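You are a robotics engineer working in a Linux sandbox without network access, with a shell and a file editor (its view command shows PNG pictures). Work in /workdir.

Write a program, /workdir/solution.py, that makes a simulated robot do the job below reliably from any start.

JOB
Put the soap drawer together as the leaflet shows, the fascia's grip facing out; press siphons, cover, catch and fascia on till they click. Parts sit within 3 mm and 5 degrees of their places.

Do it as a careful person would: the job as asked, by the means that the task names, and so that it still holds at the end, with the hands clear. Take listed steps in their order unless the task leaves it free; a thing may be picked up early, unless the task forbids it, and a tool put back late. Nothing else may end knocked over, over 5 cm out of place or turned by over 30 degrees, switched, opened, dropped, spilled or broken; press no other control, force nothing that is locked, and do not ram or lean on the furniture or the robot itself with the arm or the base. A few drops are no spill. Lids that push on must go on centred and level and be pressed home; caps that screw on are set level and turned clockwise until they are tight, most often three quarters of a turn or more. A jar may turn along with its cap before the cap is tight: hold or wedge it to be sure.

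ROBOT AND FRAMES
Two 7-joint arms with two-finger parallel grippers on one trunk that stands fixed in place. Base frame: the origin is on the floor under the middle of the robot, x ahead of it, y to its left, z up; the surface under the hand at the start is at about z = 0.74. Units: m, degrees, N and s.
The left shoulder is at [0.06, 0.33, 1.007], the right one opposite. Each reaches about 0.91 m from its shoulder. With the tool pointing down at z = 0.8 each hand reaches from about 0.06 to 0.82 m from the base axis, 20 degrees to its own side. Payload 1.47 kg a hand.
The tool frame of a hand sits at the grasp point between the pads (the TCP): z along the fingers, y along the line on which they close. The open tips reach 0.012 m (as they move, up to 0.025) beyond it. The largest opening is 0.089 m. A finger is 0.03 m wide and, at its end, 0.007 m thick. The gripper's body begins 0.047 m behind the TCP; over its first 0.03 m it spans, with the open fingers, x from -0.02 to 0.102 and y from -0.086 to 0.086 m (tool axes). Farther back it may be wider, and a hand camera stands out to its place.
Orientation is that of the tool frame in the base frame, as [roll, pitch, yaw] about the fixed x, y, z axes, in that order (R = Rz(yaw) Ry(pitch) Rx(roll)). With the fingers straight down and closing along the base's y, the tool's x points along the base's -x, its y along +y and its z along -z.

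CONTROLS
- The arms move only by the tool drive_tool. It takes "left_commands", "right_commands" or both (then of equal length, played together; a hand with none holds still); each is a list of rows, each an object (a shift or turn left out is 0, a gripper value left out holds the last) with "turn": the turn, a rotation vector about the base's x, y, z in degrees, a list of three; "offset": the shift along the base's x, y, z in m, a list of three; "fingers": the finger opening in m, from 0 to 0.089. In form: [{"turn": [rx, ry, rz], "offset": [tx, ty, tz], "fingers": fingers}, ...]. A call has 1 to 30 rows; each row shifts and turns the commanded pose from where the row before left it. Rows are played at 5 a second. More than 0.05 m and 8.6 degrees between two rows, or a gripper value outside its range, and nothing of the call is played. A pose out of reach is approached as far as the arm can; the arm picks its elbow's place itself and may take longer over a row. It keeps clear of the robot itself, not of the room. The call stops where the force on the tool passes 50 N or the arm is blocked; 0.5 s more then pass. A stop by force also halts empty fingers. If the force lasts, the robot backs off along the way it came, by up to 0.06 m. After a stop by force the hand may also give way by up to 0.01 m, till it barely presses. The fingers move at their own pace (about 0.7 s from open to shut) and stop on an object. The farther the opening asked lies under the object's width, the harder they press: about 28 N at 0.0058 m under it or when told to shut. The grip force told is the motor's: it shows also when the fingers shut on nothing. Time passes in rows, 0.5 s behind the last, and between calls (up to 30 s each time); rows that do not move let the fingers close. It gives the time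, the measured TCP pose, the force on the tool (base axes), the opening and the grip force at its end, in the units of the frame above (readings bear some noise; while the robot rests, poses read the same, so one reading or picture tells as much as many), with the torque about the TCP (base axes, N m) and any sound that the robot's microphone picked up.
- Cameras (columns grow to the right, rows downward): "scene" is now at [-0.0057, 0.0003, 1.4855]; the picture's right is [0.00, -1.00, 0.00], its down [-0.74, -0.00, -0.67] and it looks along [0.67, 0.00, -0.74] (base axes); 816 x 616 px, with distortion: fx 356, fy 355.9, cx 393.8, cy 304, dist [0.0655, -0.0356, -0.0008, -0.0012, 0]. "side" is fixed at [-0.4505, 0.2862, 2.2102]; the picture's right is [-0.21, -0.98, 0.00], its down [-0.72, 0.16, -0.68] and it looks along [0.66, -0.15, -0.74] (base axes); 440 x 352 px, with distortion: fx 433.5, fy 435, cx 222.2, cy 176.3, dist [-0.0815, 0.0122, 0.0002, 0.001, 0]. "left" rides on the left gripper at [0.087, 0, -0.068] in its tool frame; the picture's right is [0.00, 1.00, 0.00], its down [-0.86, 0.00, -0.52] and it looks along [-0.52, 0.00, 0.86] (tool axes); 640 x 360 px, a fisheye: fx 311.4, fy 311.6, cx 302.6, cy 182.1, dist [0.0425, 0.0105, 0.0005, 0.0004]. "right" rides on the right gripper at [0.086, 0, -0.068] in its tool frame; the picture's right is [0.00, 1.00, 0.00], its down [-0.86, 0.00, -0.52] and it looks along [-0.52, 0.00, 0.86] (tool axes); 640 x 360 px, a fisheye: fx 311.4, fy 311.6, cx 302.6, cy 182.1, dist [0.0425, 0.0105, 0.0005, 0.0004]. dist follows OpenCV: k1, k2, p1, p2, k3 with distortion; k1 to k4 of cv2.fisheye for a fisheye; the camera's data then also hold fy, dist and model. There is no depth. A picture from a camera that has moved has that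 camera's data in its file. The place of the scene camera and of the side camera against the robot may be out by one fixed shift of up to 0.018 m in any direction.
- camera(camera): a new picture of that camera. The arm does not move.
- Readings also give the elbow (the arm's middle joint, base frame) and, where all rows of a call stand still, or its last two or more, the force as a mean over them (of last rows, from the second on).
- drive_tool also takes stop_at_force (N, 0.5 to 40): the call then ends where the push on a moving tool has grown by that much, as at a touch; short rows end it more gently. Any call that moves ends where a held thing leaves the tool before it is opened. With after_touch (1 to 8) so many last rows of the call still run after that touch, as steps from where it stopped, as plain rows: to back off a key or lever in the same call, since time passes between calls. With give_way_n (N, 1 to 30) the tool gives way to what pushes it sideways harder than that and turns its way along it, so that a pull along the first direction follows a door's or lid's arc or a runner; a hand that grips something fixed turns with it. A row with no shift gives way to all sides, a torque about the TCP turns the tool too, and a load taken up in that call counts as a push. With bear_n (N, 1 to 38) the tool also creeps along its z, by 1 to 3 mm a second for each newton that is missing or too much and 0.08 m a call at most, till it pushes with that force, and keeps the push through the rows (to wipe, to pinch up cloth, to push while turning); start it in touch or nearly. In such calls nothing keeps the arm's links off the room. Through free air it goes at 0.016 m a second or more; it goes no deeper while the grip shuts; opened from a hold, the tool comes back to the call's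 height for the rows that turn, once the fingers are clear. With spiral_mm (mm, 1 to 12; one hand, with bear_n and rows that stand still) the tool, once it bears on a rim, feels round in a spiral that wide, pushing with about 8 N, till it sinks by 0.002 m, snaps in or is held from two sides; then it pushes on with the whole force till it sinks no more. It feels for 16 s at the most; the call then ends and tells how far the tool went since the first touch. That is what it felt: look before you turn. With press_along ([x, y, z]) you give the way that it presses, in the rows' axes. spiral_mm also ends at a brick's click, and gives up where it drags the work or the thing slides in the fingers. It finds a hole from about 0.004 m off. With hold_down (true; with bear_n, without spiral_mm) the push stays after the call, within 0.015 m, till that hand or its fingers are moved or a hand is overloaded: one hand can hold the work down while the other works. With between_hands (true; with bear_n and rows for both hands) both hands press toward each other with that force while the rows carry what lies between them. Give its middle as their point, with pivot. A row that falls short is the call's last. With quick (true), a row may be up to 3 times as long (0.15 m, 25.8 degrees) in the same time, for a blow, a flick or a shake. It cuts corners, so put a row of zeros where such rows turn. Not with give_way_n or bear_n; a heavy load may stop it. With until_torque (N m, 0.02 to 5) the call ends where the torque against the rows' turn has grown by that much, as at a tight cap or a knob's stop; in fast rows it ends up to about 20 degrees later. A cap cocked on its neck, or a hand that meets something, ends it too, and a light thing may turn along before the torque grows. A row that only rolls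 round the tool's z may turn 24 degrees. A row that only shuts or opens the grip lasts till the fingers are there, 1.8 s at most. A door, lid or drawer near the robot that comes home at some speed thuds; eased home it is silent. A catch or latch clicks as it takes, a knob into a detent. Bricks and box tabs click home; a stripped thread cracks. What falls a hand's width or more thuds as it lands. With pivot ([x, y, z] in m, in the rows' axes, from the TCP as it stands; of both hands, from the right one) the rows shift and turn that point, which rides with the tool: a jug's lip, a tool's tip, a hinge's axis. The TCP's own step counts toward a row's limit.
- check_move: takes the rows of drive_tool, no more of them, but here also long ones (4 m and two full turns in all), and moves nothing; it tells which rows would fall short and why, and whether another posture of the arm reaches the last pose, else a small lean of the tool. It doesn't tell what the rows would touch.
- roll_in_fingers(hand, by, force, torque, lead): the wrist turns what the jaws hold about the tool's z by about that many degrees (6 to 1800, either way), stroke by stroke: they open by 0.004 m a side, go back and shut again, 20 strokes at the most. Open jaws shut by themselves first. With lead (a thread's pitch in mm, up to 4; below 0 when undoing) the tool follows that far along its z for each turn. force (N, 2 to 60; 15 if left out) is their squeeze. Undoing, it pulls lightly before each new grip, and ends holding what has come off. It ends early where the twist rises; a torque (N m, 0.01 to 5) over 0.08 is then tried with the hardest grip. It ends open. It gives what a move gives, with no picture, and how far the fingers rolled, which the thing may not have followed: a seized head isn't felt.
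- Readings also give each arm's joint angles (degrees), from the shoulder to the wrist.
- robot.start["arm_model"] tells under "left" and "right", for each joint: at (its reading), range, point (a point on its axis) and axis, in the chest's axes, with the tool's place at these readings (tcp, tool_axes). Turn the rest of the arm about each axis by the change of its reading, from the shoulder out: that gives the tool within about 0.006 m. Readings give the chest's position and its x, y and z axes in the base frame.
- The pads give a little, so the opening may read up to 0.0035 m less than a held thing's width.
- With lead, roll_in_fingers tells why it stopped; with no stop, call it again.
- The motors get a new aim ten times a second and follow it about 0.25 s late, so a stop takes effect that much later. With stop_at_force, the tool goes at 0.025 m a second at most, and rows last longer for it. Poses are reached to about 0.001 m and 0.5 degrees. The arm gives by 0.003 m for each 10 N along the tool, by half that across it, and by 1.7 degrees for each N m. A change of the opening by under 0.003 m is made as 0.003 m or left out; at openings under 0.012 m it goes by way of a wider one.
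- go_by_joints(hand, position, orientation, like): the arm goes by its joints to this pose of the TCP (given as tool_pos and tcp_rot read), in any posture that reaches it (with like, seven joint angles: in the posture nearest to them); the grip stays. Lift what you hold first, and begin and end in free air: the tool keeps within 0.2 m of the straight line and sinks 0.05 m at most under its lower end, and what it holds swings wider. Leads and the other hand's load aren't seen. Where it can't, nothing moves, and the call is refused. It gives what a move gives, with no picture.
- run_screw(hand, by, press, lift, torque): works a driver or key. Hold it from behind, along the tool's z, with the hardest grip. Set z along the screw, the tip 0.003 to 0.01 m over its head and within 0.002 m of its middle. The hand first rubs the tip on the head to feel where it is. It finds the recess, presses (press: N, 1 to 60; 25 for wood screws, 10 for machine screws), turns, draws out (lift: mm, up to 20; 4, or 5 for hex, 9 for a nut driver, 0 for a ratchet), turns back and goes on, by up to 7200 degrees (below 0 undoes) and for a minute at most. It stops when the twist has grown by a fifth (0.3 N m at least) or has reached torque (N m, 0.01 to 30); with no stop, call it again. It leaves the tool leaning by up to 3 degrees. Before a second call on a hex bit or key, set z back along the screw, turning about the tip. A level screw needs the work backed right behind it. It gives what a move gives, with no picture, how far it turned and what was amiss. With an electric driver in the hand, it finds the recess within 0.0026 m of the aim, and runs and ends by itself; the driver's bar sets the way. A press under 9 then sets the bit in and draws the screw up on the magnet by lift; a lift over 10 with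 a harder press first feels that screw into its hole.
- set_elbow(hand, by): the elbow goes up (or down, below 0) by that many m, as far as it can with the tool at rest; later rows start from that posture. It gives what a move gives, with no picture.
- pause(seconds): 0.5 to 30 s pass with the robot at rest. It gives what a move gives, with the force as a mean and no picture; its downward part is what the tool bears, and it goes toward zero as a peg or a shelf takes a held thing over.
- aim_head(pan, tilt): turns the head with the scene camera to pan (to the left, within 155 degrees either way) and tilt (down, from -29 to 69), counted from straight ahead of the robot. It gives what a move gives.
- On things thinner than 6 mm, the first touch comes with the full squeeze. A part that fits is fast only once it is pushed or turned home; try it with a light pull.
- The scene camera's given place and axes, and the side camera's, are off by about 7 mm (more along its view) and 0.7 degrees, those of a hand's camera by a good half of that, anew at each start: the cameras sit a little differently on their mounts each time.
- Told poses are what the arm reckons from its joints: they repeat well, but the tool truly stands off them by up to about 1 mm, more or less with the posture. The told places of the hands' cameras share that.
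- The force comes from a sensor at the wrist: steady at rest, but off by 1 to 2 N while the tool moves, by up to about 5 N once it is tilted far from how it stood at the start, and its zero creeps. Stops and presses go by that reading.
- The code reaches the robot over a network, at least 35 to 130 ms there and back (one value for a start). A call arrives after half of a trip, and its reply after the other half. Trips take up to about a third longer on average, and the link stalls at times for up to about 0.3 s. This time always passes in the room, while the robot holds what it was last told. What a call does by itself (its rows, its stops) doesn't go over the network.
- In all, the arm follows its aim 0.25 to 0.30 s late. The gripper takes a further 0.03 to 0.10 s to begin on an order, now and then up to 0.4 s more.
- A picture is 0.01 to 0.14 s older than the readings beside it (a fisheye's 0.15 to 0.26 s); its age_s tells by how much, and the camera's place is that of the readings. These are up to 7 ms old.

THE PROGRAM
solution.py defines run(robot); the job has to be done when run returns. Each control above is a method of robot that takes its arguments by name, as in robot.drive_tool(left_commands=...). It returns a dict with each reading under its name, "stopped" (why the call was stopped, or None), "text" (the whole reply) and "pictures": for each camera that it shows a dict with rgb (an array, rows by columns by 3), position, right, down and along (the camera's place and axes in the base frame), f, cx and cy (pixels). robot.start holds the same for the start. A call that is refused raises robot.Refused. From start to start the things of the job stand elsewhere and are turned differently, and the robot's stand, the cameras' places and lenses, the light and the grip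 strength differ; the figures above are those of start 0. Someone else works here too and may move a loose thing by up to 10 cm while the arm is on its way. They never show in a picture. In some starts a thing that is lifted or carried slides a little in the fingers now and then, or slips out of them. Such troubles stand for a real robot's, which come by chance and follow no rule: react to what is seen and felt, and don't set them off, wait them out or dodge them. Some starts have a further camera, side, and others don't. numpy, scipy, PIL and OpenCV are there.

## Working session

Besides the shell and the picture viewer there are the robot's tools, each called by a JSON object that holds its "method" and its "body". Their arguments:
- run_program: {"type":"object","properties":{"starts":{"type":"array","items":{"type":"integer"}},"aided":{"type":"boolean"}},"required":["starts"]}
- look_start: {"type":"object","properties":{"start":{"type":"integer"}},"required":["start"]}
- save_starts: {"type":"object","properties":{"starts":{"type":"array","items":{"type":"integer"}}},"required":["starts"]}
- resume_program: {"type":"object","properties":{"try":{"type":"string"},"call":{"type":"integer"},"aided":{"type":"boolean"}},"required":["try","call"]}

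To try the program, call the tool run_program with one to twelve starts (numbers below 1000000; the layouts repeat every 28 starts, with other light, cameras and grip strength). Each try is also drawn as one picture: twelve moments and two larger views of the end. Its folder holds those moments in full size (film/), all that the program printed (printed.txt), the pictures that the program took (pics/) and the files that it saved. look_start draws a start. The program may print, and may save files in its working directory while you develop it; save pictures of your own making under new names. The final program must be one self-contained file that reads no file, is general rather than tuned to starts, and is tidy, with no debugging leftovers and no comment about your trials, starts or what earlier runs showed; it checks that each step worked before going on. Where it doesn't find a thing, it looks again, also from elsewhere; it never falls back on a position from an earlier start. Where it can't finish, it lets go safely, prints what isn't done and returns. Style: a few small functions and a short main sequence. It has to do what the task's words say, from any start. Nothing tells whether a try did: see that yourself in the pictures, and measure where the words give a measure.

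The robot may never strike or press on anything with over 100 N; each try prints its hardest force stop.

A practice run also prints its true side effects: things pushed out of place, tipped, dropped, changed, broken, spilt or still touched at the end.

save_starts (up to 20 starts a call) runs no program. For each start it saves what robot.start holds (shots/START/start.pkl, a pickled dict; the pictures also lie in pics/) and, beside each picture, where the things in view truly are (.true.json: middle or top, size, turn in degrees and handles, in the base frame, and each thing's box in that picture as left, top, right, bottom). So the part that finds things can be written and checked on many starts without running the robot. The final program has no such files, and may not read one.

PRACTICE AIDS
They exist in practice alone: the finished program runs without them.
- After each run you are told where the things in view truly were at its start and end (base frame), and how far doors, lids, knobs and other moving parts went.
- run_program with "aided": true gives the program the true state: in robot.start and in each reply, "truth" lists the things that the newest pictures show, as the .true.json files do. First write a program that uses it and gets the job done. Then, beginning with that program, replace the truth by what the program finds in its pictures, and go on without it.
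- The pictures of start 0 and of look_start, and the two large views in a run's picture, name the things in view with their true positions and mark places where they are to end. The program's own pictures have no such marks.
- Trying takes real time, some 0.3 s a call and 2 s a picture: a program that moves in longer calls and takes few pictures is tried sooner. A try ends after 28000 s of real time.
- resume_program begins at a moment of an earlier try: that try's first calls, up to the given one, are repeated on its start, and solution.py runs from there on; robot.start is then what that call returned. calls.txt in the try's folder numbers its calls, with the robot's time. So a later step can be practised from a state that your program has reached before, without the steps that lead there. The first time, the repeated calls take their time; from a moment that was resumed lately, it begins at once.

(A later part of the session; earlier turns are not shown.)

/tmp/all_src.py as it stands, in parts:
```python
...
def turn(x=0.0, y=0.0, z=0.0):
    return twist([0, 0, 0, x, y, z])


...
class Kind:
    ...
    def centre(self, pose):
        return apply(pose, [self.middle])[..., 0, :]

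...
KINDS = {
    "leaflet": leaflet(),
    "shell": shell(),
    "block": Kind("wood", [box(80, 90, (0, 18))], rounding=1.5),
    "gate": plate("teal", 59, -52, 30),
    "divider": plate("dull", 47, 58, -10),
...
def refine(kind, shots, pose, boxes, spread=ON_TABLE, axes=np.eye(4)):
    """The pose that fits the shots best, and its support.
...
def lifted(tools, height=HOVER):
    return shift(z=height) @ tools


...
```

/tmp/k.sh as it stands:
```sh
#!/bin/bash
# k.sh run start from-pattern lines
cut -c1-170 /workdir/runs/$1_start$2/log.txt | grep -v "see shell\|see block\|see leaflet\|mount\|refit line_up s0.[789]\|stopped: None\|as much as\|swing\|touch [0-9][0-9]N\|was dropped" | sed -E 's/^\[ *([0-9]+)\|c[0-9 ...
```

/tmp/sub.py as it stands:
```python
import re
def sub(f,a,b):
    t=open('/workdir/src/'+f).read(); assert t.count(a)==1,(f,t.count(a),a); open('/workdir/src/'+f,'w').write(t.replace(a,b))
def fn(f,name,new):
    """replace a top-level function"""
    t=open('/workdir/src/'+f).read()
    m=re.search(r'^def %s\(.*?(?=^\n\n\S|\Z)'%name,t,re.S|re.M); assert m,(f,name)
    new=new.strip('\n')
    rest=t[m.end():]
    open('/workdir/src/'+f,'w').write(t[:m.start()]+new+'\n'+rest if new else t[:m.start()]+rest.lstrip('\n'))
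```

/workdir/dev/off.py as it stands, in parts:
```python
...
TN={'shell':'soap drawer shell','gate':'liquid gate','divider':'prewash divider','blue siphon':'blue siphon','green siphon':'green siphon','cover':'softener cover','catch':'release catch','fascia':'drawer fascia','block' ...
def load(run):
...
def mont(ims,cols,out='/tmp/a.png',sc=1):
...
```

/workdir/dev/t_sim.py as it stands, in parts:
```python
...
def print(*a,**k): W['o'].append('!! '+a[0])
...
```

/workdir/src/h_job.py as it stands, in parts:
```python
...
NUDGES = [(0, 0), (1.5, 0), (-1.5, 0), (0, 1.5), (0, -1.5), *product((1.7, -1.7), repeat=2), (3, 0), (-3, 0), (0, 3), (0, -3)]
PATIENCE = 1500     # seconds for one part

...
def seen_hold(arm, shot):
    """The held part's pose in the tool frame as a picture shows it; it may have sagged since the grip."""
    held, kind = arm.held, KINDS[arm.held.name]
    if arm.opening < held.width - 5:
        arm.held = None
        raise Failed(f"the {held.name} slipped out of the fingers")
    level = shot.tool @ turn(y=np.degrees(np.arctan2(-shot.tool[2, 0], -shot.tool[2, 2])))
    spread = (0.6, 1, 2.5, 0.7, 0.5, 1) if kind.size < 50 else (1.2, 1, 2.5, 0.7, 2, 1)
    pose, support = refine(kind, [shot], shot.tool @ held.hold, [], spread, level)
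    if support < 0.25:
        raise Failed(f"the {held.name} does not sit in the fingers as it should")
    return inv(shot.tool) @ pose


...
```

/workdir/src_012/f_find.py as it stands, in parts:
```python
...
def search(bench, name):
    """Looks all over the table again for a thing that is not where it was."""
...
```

```bash
cd /workdir; awk '/^#526 /{p=1} /^#538 /{p=0} p' runs/015_start99/replies.txt | grep -v "left_\|chest\|head pan\|elbow\|joint" | cut -c1-200 | head -90
```

```text
#526 right drive_tool {'right_commands': 8, 'stop_at_force': 8}
clock: 1045.7
right_tool_pos: [0.6973, -0.1266, 0.7728]
right_tcp_rot: [179.6, 35.0, -138.4]
right_wrist_force: [0.0, -0.5, 0.3]
right_ft_torque: [0.03, 0.02, 0.05]
right_width: 0.0768
right_grip_force: 0.1
#527 right drive_tool {'right_commands': 1}
clock: 1047.5
right_tool_pos: [0.6972, -0.1265, 0.7732]
right_tcp_rot: [-179.9, 34.8, -138.5]
right_wrist_force: [0.2, -0.3, 0.5]
right_mean force: [-0.05, -0.3, 0.4]
right_ft_torque: [-0.01, 0.05, 0.04]
right_width: 0.0547
right_grip_force: 28.0
#528 right drive_tool {'right_commands': 4}
clock: 1048.9
right_tool_pos: [0.6968, -0.1268, 0.797]
right_tcp_rot: [-179.9, 34.8, -138.5]
right_wrist_force: [0.1, -0.4, -0.1]
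right_ft_torque: [0.02, 0.02, 0.05]
right_width: 0.0547
right_grip_force: 28.0
#530 right drive_tool {'right_commands': 30}
clock: 1056.0
right_tool_pos: [0.4688, -0.1074, 0.846]
right_tcp_rot: [-128.8, -3.4, 47.6]
right_wrist_force: [-0.1, -0.1, -0.4]
right_ft_torque: [0.0, -0.01, 0.01]
right_width: 0.0547
right_grip_force: 28.4
#531 right drive_tool {'right_commands': 19}
clock: 1060.5
right_tool_pos: [0.371, -0.131, 0.8349]
right_tcp_rot: [-179.6, -79.5, 149.5]
right_wrist_force: [0.2, 0.0, 0.0]
right_mean force: [0.22, 0.17, -0.38]
right_ft_torque: [-0.03, -0.03, 0.06]
right_width: 0.0547
right_grip_force: 27.9
#532 right drive_tool {'right_commands': 8, 'stop_at_force': 6}
clock: 1062.8
right_tool_pos: [0.37, -0.132, 0.8057]
right_tcp_rot: [178.4, -79.9, 151.5]
right_wrist_force: [0.4, -0.1, -0.1]
right_ft_torque: [-0.02, -0.01, 0.06]
right_width: 0.0547
right_grip_force: 27.8
#533 right drive_tool {'right_commands': 10, 'stop_at_force': 3}
clock: 1065.4
right_tool_pos: [0.3695, -0.1309, 0.796]
right_tcp_rot: [-179.4, -80.2, 149.4]
right_wrist_force: [0.2, 0.1, 0.0]
right_ft_torque: [-0.03, -0.03, 0.06]
right_width: 0.0547
right_grip_force: 27.8
#534 right drive_tool {'right_commands': 1}
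clock: 1067.1
right_tool_pos: [0.3697, -0.1309, 0.7961]
right_tcp_rot: [-179.6, -80.2, 149.5]
right_wrist_force: [0.3, 0.0, 0.3]
right_mean force: [0.32, 0.0, 0.12]
right_ft_torque: [-0.01, -0.01, 0.07]
right_width: 0.0653
right_grip_force: 10.0
#535 right drive_tool {'right_commands': 4}
clock: 1068.5
right_tool_pos: [0.4164, -0.1586, 0.8048]
right_tcp_rot: [-179.4, -80.2, 149.3]
right_wrist_force: [0.1, 0.1, -0.3]
right_ft_torque: [-0.01, 0.02, 0.06]
right_width: 0.0653
right_grip_force: 10.2
#537 right drive_tool {'right_commands': 29}
clock: 1075.4
right_tool_pos: [0.4196, -0.589, 0.9802]
right_tcp_rot: [-180.0, -0.2, 0.0]
right_wrist_force: [-0.1, 0.0, -0.1]
right_mean force: [-0.08, -0.19, -0.21]
right_ft_torque: [0.0, -0.01, 0.02]
right_width: 0.0656
right_grip_force: 20.2
clock: 1080.8
right_tool_pos: [0.4197, -0.5887, 0.9807]
right_tcp_rot: [-179.6, -0.1, 0.1]
right_wrist_force: [0.1, -0.2, 0.0]
right_mean force: [-0.01, -0.12, -0.05]
right_ft_torque: [0.03, 0.01, 0.01]
```

```bash
cd /workdir; grep -h "grip_force: -" runs/015_*/replies.txt | sort | uniq -c | sort -k3 -n | head -5; /tmp/k.sh 015 105 "DROPPED|slipped" 200 | grep -v "hold \|touch 7N" | head -75
```

```text
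175 p15 DROPPED green siphon (427.4 -26.3 132.5 | 179.8 -0.1 146.6)
195 p18 see green siphon s0.60/0.60 t0 | s0.43/0.43 t90 (400.8 -60.5 18) y85 true(402 -61 18 y29 t0)
207 p19 see green siphon s0.58/0.58 t0 (401.9 -60.3 18) y80 sure true(402 -61 18 y29 t0)
207 p19 INSERT green siphon l c0.2 lean 0>0 w24 g0.0 at(498,170)
231 p21 touch 5N True z 54.2 from goal [ 0.3 -0.1 0.5] 
243 p22 DONE green siphon true(500 169 27 y34 t0) true(554 163 26 y90 t0)
247 p23 see blue siphon s0.83/1.21 t90 (563.5 360.7 10) y-156 sure true(563 361 10 y113 t90)
247 p23 MOVE blue siphon l c2.6 lean 28>62 w20 g0.7 at(560,450)
286 p24 touch 3N True z 31.5 left 4.5 SNAP
292 p25 see blue siphon s0.83/1.13 t0 (560.8 450.5 18) y-1 sure true(561 451 18 y90 t0)
292 p25 INSERT blue siphon l c0.2 lean 0>0 w20 g0.0 at(592,169)
309 p26 DROPPED blue siphon (592.5 169.1 107.8 | -179.7 -0.3 89.9)
313 p27 DONE blue siphon DOUBT true(590 215 22 y100 t0) true(554 163 26 y90 t0)
318 p28 refit sits s0.00 [0. 0. 0.] [0. 0. 0.]
331 p29 refit sits s0.00 [0. 0. 0.] [0. 0. 0.]
331 p29 SITS blue siphon False true(590 215 22 y100 t0) true(554 163 26 y90 t0)
331 p29 !! Failed: the blue siphon did not end in its seat
356 p32 see blue siphon s0.44/0.44 t0 | s0.43/0.43 t90 | s0.36/0.36 t90 (589.9 214.8 22) y93 true(590 215 22 y100 t0)
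364 p33 see blue siphon s0.47/0.47 t0 (590.5 215.1 22) y94 sure true(590 215 22 y100 t0)
364 p33 TIP right (499.2 245.8 49.3 | -179.9 45.0 179.9) (516.5 -552.3 67.3 | -135.0 0.0 90.0) (516.5 -293.5 131.1 | 90.0 0.0 90.0)
434 p34 cannot follow right (499.2 245.8 49.3 | -179.9 45.0 179.9) [ 102.4 -47.5 -129.8 90.2 3. 81. 58.8]
456 p34 touch 6N True z 60.8 left 4.5 
459 p34 SURVEY 90
487 p38 see gate s0.46/0.76 t0 (656.9 328.8 39) y115 sure true(659 329 38 y-65 t0)
487 p38 see divider s0.47/0.77 t0 (696.8 347.6 39) y113 sure true(699 348 38 y-65 t0)
487 p38 see cover s0.70/0.70 t0 (780.2 152.9 13) y84 sure true(781 152 13 y84 t0)
487 p38 see fascia s0.93/1.03 t87 (845.4 325.1 13) y80 sure true(847 324 11 y80 t87)
487 p38 see blue siphon s0.72/0.72 t90 | s0.72/0.72 t90 (648.8 64.0 10) y-85 true(650 64 10 y-85 t90)
487 p38 see catch s0.67/0.67 t90 | s0.67/0.67 t90 | s0.62/0.62 t0 | s0.60/0.60 t90 (584.3 -154.0 9) y-120 true(585 -154 9 y60 t90)
522 p39 see blue siphon s0.68/0.68 t90 | s0.63/0.63 t90 (648.2 65.4 10) y-82 true(650 64 10 y-85 t90)
534 p40 see blue siphon s0.38/0.76 t90 (650.4 64.6 10) y-85 sure true(650 64 10 y-85 t90)
534 p40 MOVE blue siphon r c4.0 lean 35>35 w36 g1.6 at(470,-12)
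565 p41 touch 3N True z 31.8 left 3.8 
573 p42 see blue siphon s0.88/1.18 t90 (469.1 -30.8 10) y1 sure true(470 -30 10 y0 t90)
573 p42 MOVE blue siphon l c2.0 lean 28>62 w20 g0.7 at(470,-30)
614 p43 touch 3N True z 33.3 left 6.3 
620 p44 see blue siphon s0.84/1.14 t0 (471.2 -30.0 18) y151 sure true(471 -30 18 y161 t0)
620 p44 INSERT blue siphon l c0.2 lean 0>0 w20 g0.0 at(602,167)
635 p45 !! Failed: the blue siphon slipped out of the fingers (602.4 165.7 123.8 | 179.8 -0.2 -90.7) (420.1 -589.6 240.4 | -179.9 0.2 -0.1)
639 p46 DONE blue siphon DOUBT true(556 104 14 y116 t90) true(563 162 26 y91 t0)
644 p47 refit sits s0.00 [0. 0. 0.] [0. 0. 0.]
656 p48 refit sits s0.00 [0. 0. 0.] [0. 0. 0.]
656 p48 SITS blue siphon False true(556 104 14 y116 t90) true(563 162 26 y91 t0)
656 p48 !! Failed: the blue siphon did not end in its seat
680 p51 see blue siphon [] true(556 104 14 y116 t90)
687 p52 see blue siphon s0.69/0.69 t90 | s0.63/0.63 t90 (556.2 102.5 14) y-63 true(556 104 14 y116 t90)
699 p53 see blue siphon s0.43/0.43 t90 (555.7 103.3 14) y-62 sure true(556 104 14 y116 t90)
712 p54 see ANY blue siphon s0.48/1.16 t90 (555.8 103.0 14) y-63 true(556 104 14 y116 t90)
712 p54 MOVE blue siphon r c7.3 lean 0>0 w36 g5.2 at(479,-46)
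759 p55 touch 3N True z 26.2 left 2.5 
773 p56 see blue siphon s0.88/0.88 t90 (470.5 -27.5 10) y-120 sure true(470 -28 10 y60 t90)
773 p56 MOVE blue siphon r c2.1 lean 28>62 w20 g0.7 at(470,-30)
816 p57 touch 3N True z 32.6 left 5.6 
831 p58 see blue siphon s0.81/1.11 t0 (471.0 -30.8 18) y1 sure true(471 -31 18 y107 t0)
831 p58 INSERT blue siphon l c0.2 lean 0>0 w20 g0.0 at(603,168)
854 p60 touch 5N True z 56.3 from goal [ 0.2 -0. 0.4] 
866 p61 DONE blue siphon true(606 167 27 y126 t0) true(566 160 26 y91 t0)
870 p62 see divider s0.56/0.86 t0 (698.8 346.3 39) y115 sure true(699 348 38 y-65 t0)
870 p62 INSERT divider l c0.7 lean 0>0 w28 g0.0 at(560,219)
894 p64 touch 5N True z 87.1 from goal [0.9 0.5 7.6] 
904 p65 touch 5N True z 87.2 from goal [-1.4 -0.2 7.6] 
923 p67 touch 5N True z 86.9 from goal [ 0.4 -1.7 7.3] 
933 p68 touch 5N True z 86.9 from goal [-0.4 2.2 7.6] 
943 p69 touch 5N True z 87.0 from goal [-0.8 -1.8 7.3] 
953 p70 touch 5N True z 86.9 from goal [-1.3 1.5 7.4] 
962 p71 touch 5N True z 86.9 from goal [ 2.7 -1.4 7.1] 
986 p75 touch 5N True z 86.6 from goal [-2.2 -0.5 7.5] 
1008 p79 !! Failed: the divider does not go into its seat
1013 p79 touch 6N True z 100.1 left 12.0 
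1013 p79 !! Failed: something is in the way of the divider
1014 p79 touch 4N True z 100.0 left 27.4 
1032 p82 see divider [] true(734 364 15 y-70 t109)
1040 p83 see divider [] true(734 364 15 y-70 t109)
1047 p84 see ANY divider s0.79/0.73 t109 (735.6 364.4 13) y111 true(734 364 15 y-70 t109)
1068 p85 see ANY divider s0.77/0.77 t109 (735.6 364.3 13) y111 true(734 364 15 y-70 t109)
```

```bash
cd /workdir; awk '/INSERT divider/{p=1} p' runs/015_start105/log.txt | cut -c1-190 | head -14; cd dev; cat > /tmp/t.py <<'E'
exec(open('/workdir/dev/off.py').read())
S=load('015_start105')
mont([S[i].rgb for i in (61,62,63,64)],2)
E
python3 - < /tmp/t.py
```

```text
[870|c423|p62] INSERT divider l c0.7 lean 0>0 w28 g0.0 at(560,219)
[888|c435|p64]   hold divider w28.1 s 0.43 d [ 0.1  0.1 -2. ] [-0.1  0.2 -0.4] est(559 218 98 t0) true(559 218 89 y-88 t0)
[888|c435|p64]   refit line_up s0.89 [ 3.8 -0.6  0.4] [-0.1  0.  -0.1]
[894|c438|p64]   touch 5N True z 87.1 from goal [0.9 0.5 7.6] 
[898|c443|p65]   hold divider w28.1 s 0.44 d [-0.1  0.6 -2.3] [-0.1  0.1 -0.3] est(564 218 96 t1) true(564 218 86 y-89 t1)
[898|c443|p65]   refit line_up s0.88 [-0.2 -0.1  0.3] [ 0.1 -0.   0.1]
[904|c446|p65]   touch 5N True z 87.2 from goal [-1.4 -0.2  7.6] 
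[908|c451|p66]   hold divider w28.1 s 0.47 d [ 0.2  0.3 -2.3] [ 0.1  0.1 -0.2] est(564 218 97 t0) true(564 218 88 y-89 t0)
[908|c451|p66]   refit line_up s0.87 [-1.8 -0.1 -0.1] [-0.   0.   0.3]
[913|c453|p66]   touch 7N True z 87.0 from goal [ 2.1 -0.   7.6] 
[917|c458|p67]   hold divider w28.1 s 0.47 d [-0.1  0.7 -2.2] [-0.1 -0.2 -0.1] est(562 218 96 t1) true(561 218 87 y-89 t1)
[917|c458|p67]   refit line_up s0.90 [ 1.3 -0.   0.1] [-0.   0.1 -0.1]
[923|c461|p67]   touch 5N True z 86.9 from goal [ 0.4 -1.7  7.3] 
[927|c466|p68]   hold divider w28.1 s 0.44 d [ 0.1  0.4 -2.2] [-0.1 -0.2  0.2] est(563 218 96 t0) true(562 218 88 y-89 t0)
```

View /tmp/a.png

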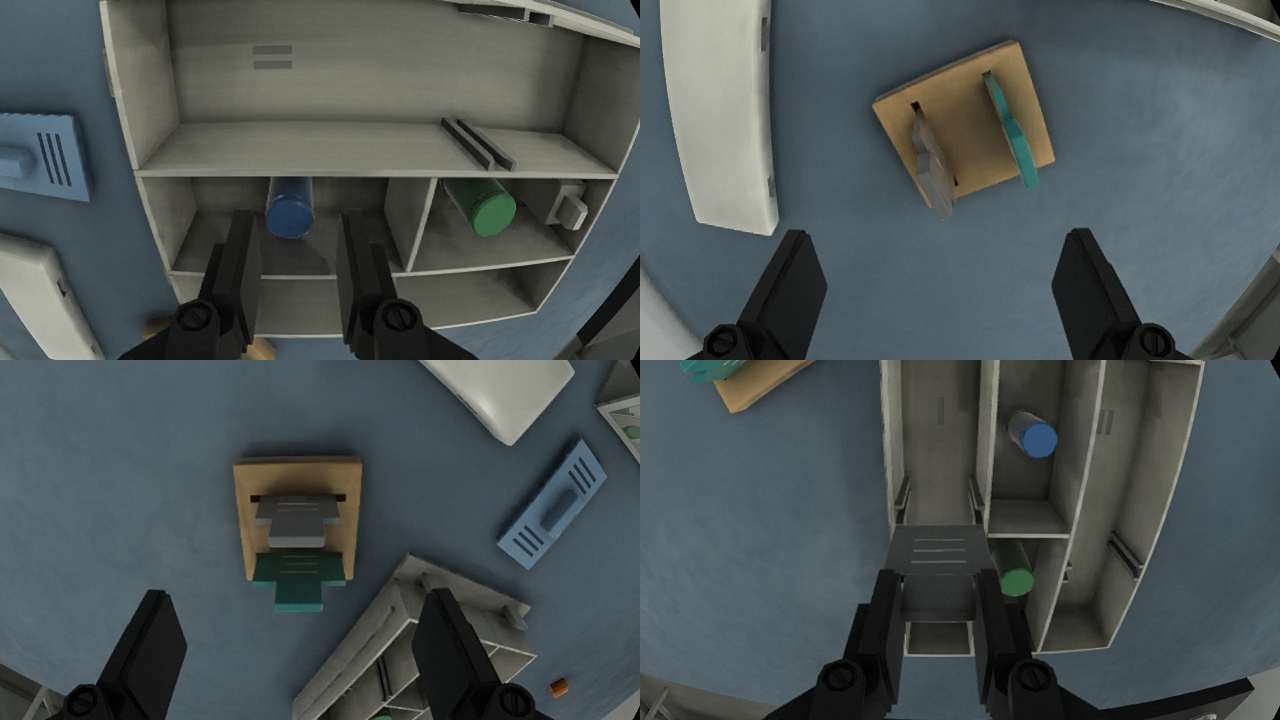

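```bash
cd /workdir; cat > /tmp/t.py <<'E'
import re,glob,numpy as np
for f in sorted(glob.glob('/workdir/runs/01[1-5]_*/log.txt')):
    seen=set()
    for l in open(f):
        m=re.search(r'\|p(\d+)\]\s+hold (.*) w([\d.]+) s ([\d.]+) d \[(.*?)\] \[(.*?)\] est\((.*?) t(\d+)\)( true\((.*?) y.* t(\d+))?',l)
        if not m: continue
        d=np.array(m[5].split(),float); r=np.array(m[6].split(),float); e=np.array(m[7].split(),float)
        t=np.array(m[10].split(),float) if m[9] else e
        if (np.linalg.norm(d)>3 or np.linalg.norm(r)>3 or np.linalg.norm(t-e)>3.2 or abs(int(m[8])-int(m[11] or m[8]))%180>2 and abs(int(m[8])-int(m[11] or m[8]))<170) and m[2] not in seen:
            seen.add(m[2]); print(f.split('/')[3],'p'+m[1],m[2],'s',m[4],'d',d,'r',r,'true-est',t-e,'tilt',m[8],m[11])
E
python3 /tmp/t.py; grep -c "hold " runs/01[1-5]_*/log.txt | awk -F: '{s+=$2} END{print s}'; grep "poor hold" runs/01[1-5]_*/log.txt | cut -c1-100
```

```text
012_start57 p21 green siphon s 0.58 d [ 0.7 -0.9 -0.1] r [-0.1  0.3  0. ] true-est [0. 0. 1.] tilt 0 5
012_start57 p65 cover s 0.79 d [-0.9 -0.1  0.3] r [0.  1.1 0. ] true-est [-3.  1.  1.] tilt 0 1
012_start65 p41 cover s 0.76 d [-3.   0.7  0.4] r [ 0.2  0.9 -0.1] true-est [-3. -1.  1.] tilt 1 0
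013_start62 p22 green siphon s 0.38 d [ 0.1 -1.2  2.6] r [ 0.3  0.  -0. ] true-est [ 1.  2. -5.] tilt 0 0
013_start62 p69 fascia s 0.60 d [-2.1  0.6  4. ] r [-0.2 -3.3  0.2] true-est [-1. -2.  0.] tilt 55 55
013_start75 p59 fascia s 0.42 d [-0.3  0.9 -1.1] r [0.  1.4 0. ] true-est [ 0. -4. -1.] tilt 55 54
014_start84 p27 divider s 0.56 d [ 0.9 -0.7  4.6] r [-0.  -1.2 -0.3] true-est [0. 0. 0.] tilt 1 None
014_start89 p33 gate s 0.90 d [0.7 0.6 3.5] r [-0.  -0.2  0.3] true-est [0. 0. 0.] tilt 0 None
014_start89 p43 catch s 0.74 d [ 0.5 -0.5  4.2] r [ 0.1  0.  -0.2] true-est [0. 0. 0.] tilt 0 None
014_start92 p40 cover s 0.86 d [-3.3  1.   0.4] r [-0.2  1.4  0.1] true-est [0. 0. 0.] tilt 1 None
015_start100 p191 fascia s 0.79 d [4.2 0.3 4.7] r [ 0.1  3.5 -0.2] true-est [-2.  0.  0.] tilt 3 177
015_start101 p106 divider s 0.51 d [-2.3 -0.2 -0.4] r [-0.2 -0.   0.2] true-est [1. 0. 0.] tilt 0 3
015_start103 p39 gate s 0.88 d [0.8 0.2 4.6] r [-0.1  0.4 -0.1] true-est [1. 0. 0.] tilt 1 1
015_start105 p64 divider s 0.43 d [ 0.1  0.1 -2. ] r [-0.1  0.2 -0.4] true-est [ 0.  0. -9.] tilt 0 0
015_start106 p48 gate s 0.81 d [-0.5  0.6  3.4] r [-0.2  0.3  0.2] true-est [1. 1. 0.] tilt 1 0
015_start106 p196 fascia s 0.55 d [-1.8 -0.1  3.7] r [-0.3 -1.6  0.5] true-est [ 1.  0. -2.] tilt 35 35
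015_start107 p100 cover s 0.75 d [-3.1  1.2 -0.5] r [-0.1  1.4 -0.1] true-est [0. 2. 1.] tilt 1 0
015_start97 p29 blue siphon s 0.61 d [ 0.6  0.2 -0.6] r [-0.2  0.3 -0. ] true-est [0. 0. 0.] tilt 0 3
015_start98 p29 green siphon s 0.40 d [-0.1 -1.1  0.4] r [-0.2  0.   0. ] true-est [  2.   7. -12.] tilt 0 0
015_start98 p68 divider s 0.47 d [-0.5 -0.5 -1.1] r [ 0.2 -1.2 -0.2] true-est [-2.  0. -9.] tilt 1 0
015_start99 p38 green siphon s 0.68 d [-0.  -0.1  0.9] r [ 0.1 -0.1 -0.1] true-est [ 0. -1.  0.] tilt 1 4
015_start99 p141 divider s 0.52 d [-0.2  0.1 -0.5] r [-0.1  1.6  0.1] true-est [ -2.   0. -58.] tilt 1 0
015_start99 p161 gate s 0.87 d [-2.9 -0.  -0.3] r [-0.2  2.5  0.1] true-est [ -1.  -1. -55.] tilt 2 0
619
runs/012_start58/log.txt:[645|c357|p58]   poor hold s0.15
runs/015_start100/log.txt:[891|c431|p58]   poor hold s0.20
```

```bash
cd /workdir; cat > /tmp/e.py <<'E'
exec(open('/tmp/sub.py').read())
sub('h_job.py','''    pose, support = refine(kind, [shot], shot.tool @ held.hold, [], spread, level)
    if support < 0.25:
''','''    fits = [refine(kind, [shot], lifted(shot.tool @ held.hold, -sag), [], spread, level) for sag in SAGS]
    pose, support = fits[np.argmax([support - 0.008 * sag for sag, (_, support) in zip(SAGS, fits)])]
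    if support < 0.25:
''')
sub('h_job.py','''PATIENCE = 1500''','''SAGS = (0, 4, 8, 12, 16)
PATIENCE = 1500''')
E
python3 /tmp/e.py; cat > dev/t_hold.py <<'E'
exec(open('/workdir/dev/off.py').read())
import os
rows=[]
for d in sorted(glob.glob('/workdir/runs/01[1-5]_*')):
    if not os.path.exists(d+'/log.pkl') or '014' in d: continue
    S=load(d); last=None
    for i,s in enumerate(S):
        h=s.log['held']
        if not h or s.tag not in('line_up','hand_over') or not s.log['truth'] or s.arm.opening<3: last=None; continue
        if last==h[0]: continue
        last=h[0]
        o=[o for o in s.log['truth'] if o['name']==TN[h[0]]]
        if not o: continue
        c=np.array(o[0]['centre'])*1000-(0,0,740); k=KINDS[h[0]]
        level = s.tool @ turn(y=np.degrees(np.arctan2(-s.tool[2, 0], -s.tool[2, 2])))
        spread = (0.6, 1, 2.5, 0.7, 0.5, 1) if k.size < 50 else (1.2, 1, 2.5, 0.7, 2, 1)
        fits=[refine(k,[s],lifted(s.tool@h[1],-g),[],spread,level) for g in (0,4,8,12,16)]
        rows.append((d[-12:],i,h[0],(c-k.centre(s.tool@h[1])),[f[1] for f in fits],[k.centre(f[0])-c for f in fits]))
pickle.dump(rows,open('/tmp/holds.pkl','wb'))
E
cd dev; time python3 - < t_hold.py; cat > /tmp/t2.py <<'E'
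import pickle,numpy as np
np.set_printoptions(precision=2,suppress=True,linewidth=190)
R=pickle.load(open('/tmp/holds.pkl','rb')); print(len(R))
for r in R:
    b=np.argmax(np.array(r[4])-0.008*np.array((0,4,8,12,16)))
    if b or abs(r[3][2])>3 or abs(r[5][b][2])>2.5: print(r[0],r[1],r[2],'true-plan',r[3].round(1),'sup',np.array(r[4]),'best',b,'err',r[5][b].round(1))
E
python3 /tmp/t2.py
```

```text
241
s/011_start3 24 blue siphon true-plan [-0.2  0.2  3.1] sup [0.65 0.3  0.29 0.21 0.23] best 0 err [ 0.2 -0.3 -0.6]
/011_start37 48 divider true-plan [-2.5  0.5 -2. ] sup [0.58 0.64 0.3  0.34 0.25] best 1 err [ 1.  -1.5  1.3]
/011_start52 46 divider true-plan [-1.  -0.3 -3.2] sup [0.75 0.75 0.76 0.45 0.37] best 0 err [-0.  -0.6 -0.2]
/012_start56 18 green siphon true-plan [-0.1  0.1 -0.5] sup [0.75 0.81 0.35 0.32 0.31] best 1 err [-0.3  0.3 -0.5]
/012_start56 51 catch true-plan [ 0.7 -0.4  1.3] sup [0.71 0.83 0.22 0.21 0.2 ] best 1 err [-0.5  0.9 -1.5]
/012_start58 58 divider true-plan [246.8 -59.7 -77.6] sup [0.15 0.11 0.15 0.11 0.18] best 0 err [-247.9   59.5   81.6]
/013_start62 22 green siphon true-plan [ 0.1  2.1 -7.8] sup [0.38 0.82 0.77 0.59 0.57] best 1 err [-0.6 -1.3 -0.3]
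/013_start62 69 fascia true-plan [ 1.  -3.3 -4.2] sup [0.6  0.6  0.32 0.29 0.29] best 0 err [0.9 2.1 0.2]
015_start101 64 divider true-plan [ 0.4 -0.  -2. ] sup [0.48 0.44 0.39 0.39 0.37] best 0 err [-0.3 -0.1  3.1]
015_start103 39 gate true-plan [-0.   0.1 -4.8] sup [0.88 0.88 0.88 0.88 0.48] best 0 err [-0.8 -0.3  0.2]
015_start105 64 divider true-plan [-0.2 -0.2 -6.8] sup [0.43 0.69 0.69 0.69 0.36] best 1 err [0.5 0.  0. ]
015_start106 48 gate true-plan [-0.   0.5 -3.8] sup [0.81 0.81 0.81 0.47 0.46] best 0 err [-0.7 -0.8  0.4]
015_start106 196 fascia true-plan [-2.2 -1.5 -4. ] sup [0.55 0.61 0.2  0.18 0.17] best 1 err [-0.8 -0.9  0.8]
/015_start98 29 green siphon true-plan [  3.1   6.9 -12.7] sup [0.4  0.44 0.4  0.35 0.26] best 0 err [-2.2 -7.4 12.2]
/015_start98 68 divider true-plan [-2.   0.5 -7.7] sup [0.47 0.65 0.64 0.64 0.34] best 1 err [2.  0.1 0.3]
real	1m10.738s
user	0m52.187s
sys	0m6.402s
```

```bash
cd /workdir; for s in 103 101 107; do echo "=== $s"; /tmp/k.sh 015 $s "DROPPED|slipped" 400 | grep "DROPPED\|!!\|MOVE\|INSERT\|DONE\|TIP\|DRAG\|HAND\|LOCATE\|TOP\|SURVEY" | cut -c1-130; done
```

```text
=== 103
521 p43 DROPPED cover (541.8 -30.8 126.6 | -173.0 13.2 -28.7)
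524 p44 DONE cover DOUBT true(597 -25 65 y110 t0) true(512 -52 26 y118 t0)
539 p46 !! Failed: the cover did not end in its seat
603 p52 MOVE cover r c1.2 lean 1>0 w12 g0.0 at(410,120)
654 p54 INSERT cover r c0.4 lean 0>0 w12 g0.0 at(547,-26)
692 p58 DONE cover true(548 -26 57 y118 t0) true(514 -51 26 y118 t0)
696 p59 MOVE catch r c3.0 lean 28>62 w24 g0.7 at(530,-270)
723 p60 !! Failed: the catch slipped out of the fingers (420.0 589.9 240.2 | 179.7 -0.2 0.4) (563.2 -246.1 58.6 | -129.9 -12.2 -39
793 p66 MOVE catch r c3.0 lean 0>0 w25 g0.7 at(554,-229)
843 p69 MOVE catch r c2.2 lean 0>0 w24 g0.0 at(554,-251)
871 p71 MOVE catch r c2.6 lean 28>62 w24 g0.7 at(560,-240)
906 p73 INSERT catch r c0.5 lean 0>0 w24 g0.0 at(417,-94)
944 p76 DONE catch true(419 -94 51 y118 t0) true(517 -49 26 y118 t0)
956 p77 HAND l c2.4 lean 3>35 w72 g1.2 at(450,-80) / r c1.7 lean 0>0 w22 g0.0 at(380,150)
1026 p81 INSERT fascia l c0.5 lean 0>0 w22 g0.0 at(614,1)
1078 p85 DONE fascia true(614 3 42 y118 t0) true(516 -49 26 y118 t0)
=== 101
206 p17 DROPPED green siphon (524.9 -29.4 131.6 | -179.9 -0.1 -70.2)
274 p23 MOVE green siphon r c2.2 lean 0>0 w24 g0.0 at(419,-136)
327 p25 MOVE green siphon r c2.2 lean 35>55 w24 g0.9 at(410,-120)
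367 p27 INSERT green siphon r c0.3 lean 0>0 w24 g0.0 at(445,84)
386 p29 !! Failed: the shell is not where it was
430 p33 INSERT green siphon r c0.2 lean 0>0 w24 g0.0 at(509,84)
462 p36 DONE green siphon true(511 86 27 y-135 t0) true(556 56 26 y63 t0)
472 p37 MOVE blue siphon l c2.4 lean 0>0 w20 g0.0 at(334,-51)
501 p39 MOVE blue siphon r c2.2 lean 28>62 w20 g0.7 at(350,-60)
545 p41 INSERT blue siphon r c0.3 lean 0>0 w20 g0.0 at(593,42)
591 p45 DONE blue siphon true(599 47 27 y-132 t0) true(560 59 26 y64 t0)
600 p46 INSERT divider l c0.5 lean 0>0 w28 g0.0 at(581,110)
616 p47 DROPPED divider (585.8 152.2 159.4 | -179.6 -0.1 19.9)
648 p51 DRAG divider left (645.0 192.3 28.0 | 173.9 24.3 104.6) [0. 0.] [-14.3 157.5]
668 p52 INSERT divider l c5.2 lean 35>55 w28 g0.9 at(584,112)
680 p53 !! Failed: the fingers missed the divider
715 p57 INSERT divider l c5.7 lean 35>55 w28 g0.9 at(584,113)
728 p58 !! Failed: the fingers missed the divider
764 p62 INSERT divider l c5.8 lean 35>55 w28 g0.9 at(585,112)
797 p65 DONE divider DOUBT true(584 113 38 y64 t0) true(560 59 26 y64 t0)
824 p68 INSERT gate l c0.4 lean 0>0 w28 g0.0 at(500,32)
838 p69 DROPPED gate (519.1 92.5 159.4 | -179.7 0.0 19.9)
909 p75 SURVEY 90
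945 p79 SURVEY -90
1004 p83 LOCATE failed gate True true(533 138 30 y-26 t42)
1004 p83 TIP right (541.0 -24.9 49.3 | -155.9 -39.2 35.3) (566.5 -542.3 67.3 | -135.0 0.0 90.0) (566.5 -300.6 119.8 | 90.0 0.0 90.
1108 p86 !! Failed: the divider did not end in its seat
1162 p92 MOVE divider l c1.2 lean 18>18 w28 g0.0 at(560,453)
1184 p93 !! Failed: the divider is not where it was
1228 p98 SURVEY 90
1302 p104 INSERT divider r c3.0 lean 35>55 w28 g0.9 at(589,113)
1361 p110 DONE divider DOUBT true(588 114 38 y-115 t0) true(564 61 26 y64 t0)
1383 p112 INSERT gate r c2.4 lean 28>62 w28 g0.7 at(503,34)
1414 p115 DONE gate DOUBT true(504 33 38 y-116 t0) true(564 61 26 y64 t0)
1426 p117 INSERT cover r c0.6 lean 0>0 w12 g0.0 at(604,49)
1464 p120 DONE cover true(607 48 57 y64 t0) true(567 61 26 y64 t0)
1482 p122 MOVE catch r c3.9 lean 28>62 w24 g0.7 at(530,-120)
1529 p124 INSERT catch r c0.4 lean 0>0 w24 g0.0 at(471,114)
1562 p127 DONE catch true(475 116 51 y-116 t0) true(568 63 26 y63 t0)
1573 p128 DRAG fascia left (868.4 260.9 42.6 | 177.2 39.9 94.3) [0. 0.] [-169.1 17.5]
1596 p129 HAND l c1.9 lean 3>35 w72 g1.2 at(450,-80) / r c1.9 lean 0>0 w22 g0.0 at(410,-120)
1664 p133 INSERT fascia l c0.9 lean 0>0 w22 g0.0 at(666,13)
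1708 p136 DONE fascia true(670 12 42 y63 t0) true(570 62 26 y63 t0)
=== 107
359 p25 DROPPED blue siphon (478.6 78.6 134.4 | -179.9 -0.2 -85.0)
395 p29 INSERT blue siphon r c0.3 lean 0>0 w20 g0.0 at(573,43)
432 p32 DONE blue siphon true(576 45 27 y94 t0) true(553 11 26 y137 t0)
442 p33 INSERT divider l c0.5 lean 0>0 w28 g0.0 at(507,46)
470 p36 DONE divider DOUBT true(509 49 38 y-43 t0) true(554 11 26 y137 t0)
505 p40 INSERT gate l c0.4 lean 0>0 w28 g0.0 at(562,-54)
523 p41 DROPPED gate (562.4 -52.8 158.3 | -179.9 -0.0 -46.9)
527 p42 DONE gate DOUBT true(569 -49 22 y-47 t90) true(554 11 26 y137 t0)
538 p44 !! Failed: the gate did not end in its seat
584 p49 MOVE gate r c5.3 lean 6>6 w44 g4.4 at(414,97)
607 p50 !! Failed: the fingers missed the gate
654 p55 MOVE gate l c5.3 lean 4>4 w44 g4.4 at(413,-100)
680 p56 !! Failed: the fingers missed the gate
721 p61 MOVE gate l c5.3 lean 4>4 w44 g4.4 at(444,-99)
747 p62 !! Failed: the fingers missed the gate
792 p67 TIP right (521.7 86.0 49.3 | -143.0 27.7 -58.3) (466.5 -402.3 67.3 | -135.0 0.0 -90.0) (466.5 -143.5 131.1 | 90.0 0.0 -90.
896 p70 !! Failed: the divider did not end in its seat
956 p76 SURVEY 90
1039 p82 INSERT divider r c3.8 lean 45>45 w28 g1.1 at(576,107)
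1083 p85 DONE divider DOUBT true(576 108 38 y140 t0) true(621 72 26 y140 t0)
1114 p88 INSERT gate l c2.0 lean 28>62 w28 g0.7 at(632,6)
1153 p91 DONE gate DOUBT true(633 6 38 y-40 t0) true(620 72 26 y140 t0)
1170 p93 INSERT cover r c0.9 lean 15>15 w12 g0.4 at(643,107)
1189 p94 DROPPED cover (709.5 -138.2 124.6 | 175.4 11.3 17.6)
1225 p98 INSERT cover r c0.9 lean 15>15 w12 g0.4 at(643,107)
1260 p101 DONE cover true(647 111 57 y139 t0) true(624 75 26 y139 t0)
1266 p102 MOVE catch r c3.3 lean 28>62 w24 g0.7 at(440,-90)
1311 p104 INSERT catch l c0.5 lean 0>0 w24 g0.0 at(548,-7)
1358 p107 DONE catch true(552 -5 51 y-41 t0) true(626 73 26 y139 t0)
1382 p111 MOVE fascia l c4.3 lean 28>28 w72 g1.4 at(349,-42)
1442 p114 HAND r c1.8 lean 3>55 w72 g1.2 at(540,-80) / l c1.0 lean 0>0 w22 g0.0 at(380,-60)
1474 p115 DROPPED fascia (449.7 -103.3 194.7 | -140.3 -23.8 -24.2)
1517 p119 HAND l c1.8 lean 3>35 w72 g1.2 at(450,-80) / r c0.7 lean 0>0 w22 g0.0 at(380,-60)
1584 p123 INSERT fascia l c0.6 lean 0>0 w22 g0.0 at(700,157)
1621 p126 DONE fascia true(703 158 42 y139 t0) true(629 74 26 y139 t0)
```

```bash
cd /workdir; grep "|p10[3-9]\]" runs/015_start99/log.txt | cut -c1-170 | head -14; cd dev; cat > /tmp/t.py <<'E'
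exec(open('/workdir/dev/off.py').read())
S=load('015_start99')
mont([S[i].rgb for i in (103,104,105,110)],2)
E
python3 - < /tmp/t.py
```

```text
[1437|c658|p103]   touch 3N True z 55.1 left 8.8 
[1444|c664|p104]   see shell s0.88/1.27 t0 (610.9 89.1 26) y-29 sure true(604 79 26 y-30 t0)
[1444|c664|p104]   refit sits s0.04 [-0.3 -0.  -0.3] [ 0.  -0.5  0. ]
[1452|c668|p105]   see shell s0.86/1.16 t0 (610.9 88.8 26) y-29 sure true(604 79 26 y-30 t0)
[1452|c668|p105]   refit sits s0.07 [-0.1 -0.   0.1] [0.3 0.6 0.4]
[1452|c668|p105] SITS divider False true(655 52 38 y150 t0) true(604 79 26 y-30 t0)
[1452|c668|p105] !! Failed: the divider did not end in its seat
[1456|c672|p106]   see shell s0.90/1.20 t0 (611.1 89.1 26) y-29 sure true(604 79 26 y-30 t0)
[1463|c676|p107]   see shell s0.90/1.60 t0 (611.0 89.1 26) y-29 sure true(604 79 26 y-30 t0)
[1467|c680|p108]   see block s0.77/0.77 t0 (592.0 370.6 9) y62 sure true(592 373 9 y-28 t0)
[1467|c680|p108]   see divider  []  true(655 52 38 y150 t0)
[1474|c684|p109]   see block s0.77/1.07 t0 (592.1 370.4 9) y62 sure true(592 373 9 y-28 t0)
[1474|c684|p109]   see divider  []  true(655 52 38 y150 t0)
```

View /tmp/a.png

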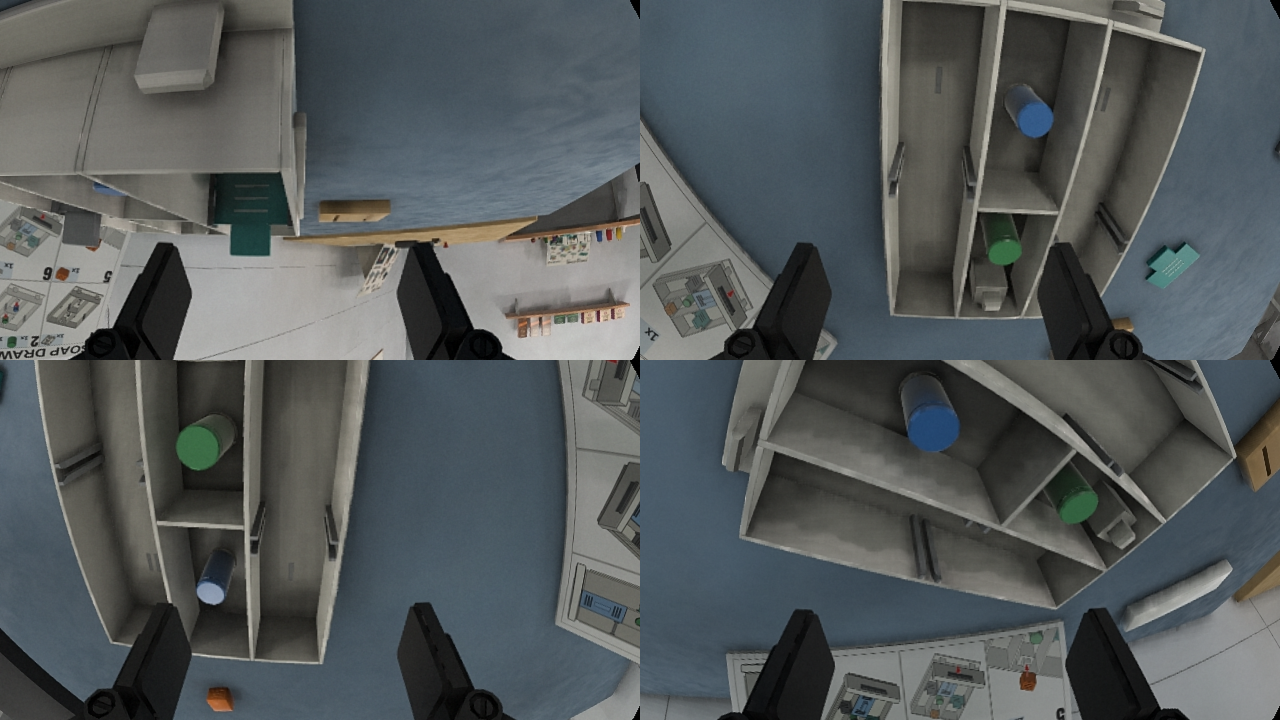

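```bash
cd /workdir; for s in 96 102; do echo == $s; grep -n "no way to take" runs/015_start$s/log.txt | head -2; /tmp/k.sh 015 $s "DROPPED (div|gate)" 400 | grep "DROPPED\|!!\|MOVE\|INSERT\|DONE\|TIP\|DRAG\|HAND\|LOCATE\|TOP\|SURVEY\|see \(div\|gate\)" | cut -c1-130 | head -24; done; sed -n 1,40p dev/t_flip.py
```

```text
== 96
149:[943|c464|p70] !! Failed: there is no way to take the divider
156:[982|c485|p74] !! Failed: there is no way to take the divider
635 p48 DROPPED divider (418.9 53.4 135.5 | -170.9 54.6 -11.1)
638 p49 DONE divider DOUBT true(450 62 70 y-85 t51) true(455 0 26 y96 t0)
663 p51 !! Failed: the divider did not end in its seat
683 p54 see divider s0.38/0.68 t0 (445.6 54.0 39) y92 sure true(450 62 70 y-85 t51)
694 p55 see divider s0.25/0.55 t0 (446.0 56.1 39) y89 sure true(450 62 70 y-85 t51)
732 p57 MOVE divider l c0.8 lean 0>0 w28 g0.0 at(440,180)
759 p58 !! Failed: the divider is not where it was
778 p61 see divider [] true(450 62 70 y-85 t51)
789 p62 see divider s0.25/0.55 t0 (446.1 61.7 39) y83 sure true(450 62 70 y-85 t51)
796 p63 MOVE divider l c1.1 lean 51>51 w28 g0.0 at(328,196)
851 p65 see divider s0.73/0.73 t90 (333.3 135.4 3) y36 sure true(331 137 3 y-144 t88)
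862 p66 see divider s0.57/0.87 t90 (331.5 136.6 3) y36 sure true(331 137 3 y-144 t88)
862 p66 DRAG divider right (326.8 128.1 28.0 | -158.1 12.3 -152.2) [0. 0.] [-68.4 -18. ]
880 p67 see divider s0.69/0.99 t90 (264.6 122.5 3) y39 sure true(265 123 3 y-141 t88)
880 p67 DRAG divider right (260.8 113.7 28.0 | -157.0 10.0 -157.7) [0. 0.] [-20.6 -45.6]
896 p68 see divider s0.67/0.97 t90 (245.4 80.0 3) y40 sure true(246 81 3 y-140 t88)
896 p68 DRAG divider right (240.8 70.7 28.0 | -157.0 10.0 -157.7) [0. 0.] [-20.6 -45.6]
913 p69 see divider s0.71/1.01 t90 (226.6 39.6 3) y41 sure true(227 41 3 y-139 t88)
913 p69 DRAG divider right (222.8 30.7 28.0 | -157.0 10.0 -157.7) [0. 0.] [ 25. -66.1]
943 p70 see divider s0.72/1.02 t90 (252.4 -19.6 3) y39 sure true(251 -18 3 y-141 t88)
943 p70 !! Failed: there is no way to take the divider
975 p73 see divider s0.73/0.73 t90 (252.1 -19.5 3) y39 sure true(251 -18 3 y-141 t88)
982 p74 see divider s0.64/0.94 t90 (252.1 -19.5 3) y39 sure true(251 -18 3 y-141 t88)
982 p74 !! Failed: there is no way to take the divider
== 102
82:[614|c298|p42] !! Failed: there is no way to take the divider
89:[656|c319|p46] !! Failed: there is no way to take the divider
563 p37 DROPPED divider (651.4 112.6 162.1 | -179.8 0.4 67.8)
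589 p40 see divider s0.72/0.72 t90 (704.3 129.9 3) y32 sure true(704 132 3 y-148 t88)
596 p41 see divider s0.53/0.83 t90 (704.9 131.1 3) y31 sure true(704 132 3 y-148 t88)
596 p41 DRAG divider left (695.2 134.0 28.0 | 172.2 23.8 -71.2) [0. 0.] [-33. 62.5]
614 p42 see divider s0.70/1.00 t90 (672.0 193.8 3) y31 sure true(672 195 3 y-148 t88)
614 p42 !! Failed: there is no way to take the divider
648 p45 see divider s0.74/0.74 t90 (672.2 192.9 3) y31 sure true(672 195 3 y-148 t88)
656 p46 see divider s0.68/0.98 t90 (672.0 193.3 3) y31 sure true(672 195 3 y-148 t88)
656 p46 !! Failed: there is no way to take the divider
690 p49 see divider s0.74/0.74 t90 (672.0 192.9 3) y31 sure true(672 195 3 y-148 t88)
698 p50 see divider s0.60/0.90 t90 (671.7 193.4 3) y31 sure true(672 195 3 y-148 t88)
698 p50 !! Failed: there is no way to take the divider
733 p53 see divider s0.74/0.74 t90 (672.2 192.8 3) y31 sure true(672 195 3 y-148 t88)
740 p54 see divider s0.61/0.91 t90 (671.8 193.4 3) y31 sure true(672 195 3 y-148 t88)
740 p54 !! Failed: there is no way to take the divider
775 p57 see divider s0.74/0.74 t90 (672.2 193.0 3) y31 sure true(672 195 3 y-148 t88)
783 p58 see divider s0.70/1.00 t90 (672.0 193.2 3) y31 sure true(672 195 3 y-148 t88)
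783 p58 !! Failed: there is no way to take the divider
818 p61 see divider s0.73/0.73 t90 (672.4 193.0 3) y31 sure true(672 195 3 y-148 t88)
824 p62 see divider s0.65/0.95 t90 (672.2 193.3 3) y31 sure true(672 195 3 y-148 t88)
824 p62 !! Failed: there is no way to take the divider
860 p65 see divider s0.73/0.73 t90 (672.1 193.1 3) y31 sure true(672 195 3 y-148 t88)
866 p66 see divider s0.67/0.97 t90 (672.0 193.4 3) y31 sure true(672 195 3 y-148 t88)
866 p66 !! Failed: there is no way to take the divider
A=sys.argv[1:] if 'sys' in dir() else __import__('sys').argv[1:]
__import__('sys').argv=['x']
exec(open('/workdir/dev/t_sim.py').read())
for n in eval(A[0]):
    b=bench_of(n); attempt(b,bring_near,'shell'); k=KINDS['cover']; rng=np.random.default_rng(n); out=[]
    for rest in k.rests[1:]:
        while True:
            p=k.resting(rest,rng.uniform(380,760),rng.uniform(-400,400),rng.uniform(0,360))
            if leeway(b,'cover',p)>15 and not b.in_shell('cover',p): break
        b.poses['cover']=p; b.sure.add('cover'); t=time.time(); W['o']=[]
        st=gripping_step(b,'cover')
        if st:
            try: st()
            except Failed as e: W['o'].append('FAIL %s'%e)
        out.append('%s %s t%.0f %.0fs'%(k.centre(p)[:2].round(),W['o'],np.degrees(np.arccos(np.clip(b.poses.get('cover',p)[2,2],-1,1))),time.time()-t))
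    t=time.time(); W['o']=[]; plan=plan_tipping(b)
    if plan:
        try: tip_out(b,*plan)
        except Failed as e: W['o'].append('FAIL %s'%e)
    out.append('TIP %s %.0fs'%(plan and (plan[0].side,plan[2][0][:2,3].round(),'lean %.0f %.0f %.0f'%(lean(plan[1].tool),lean(plan[2][0]),lean(plan[2][-1])),W['o']),time.time()-t))
    _print(n,*out,sep='\n   ',flush=True)
```

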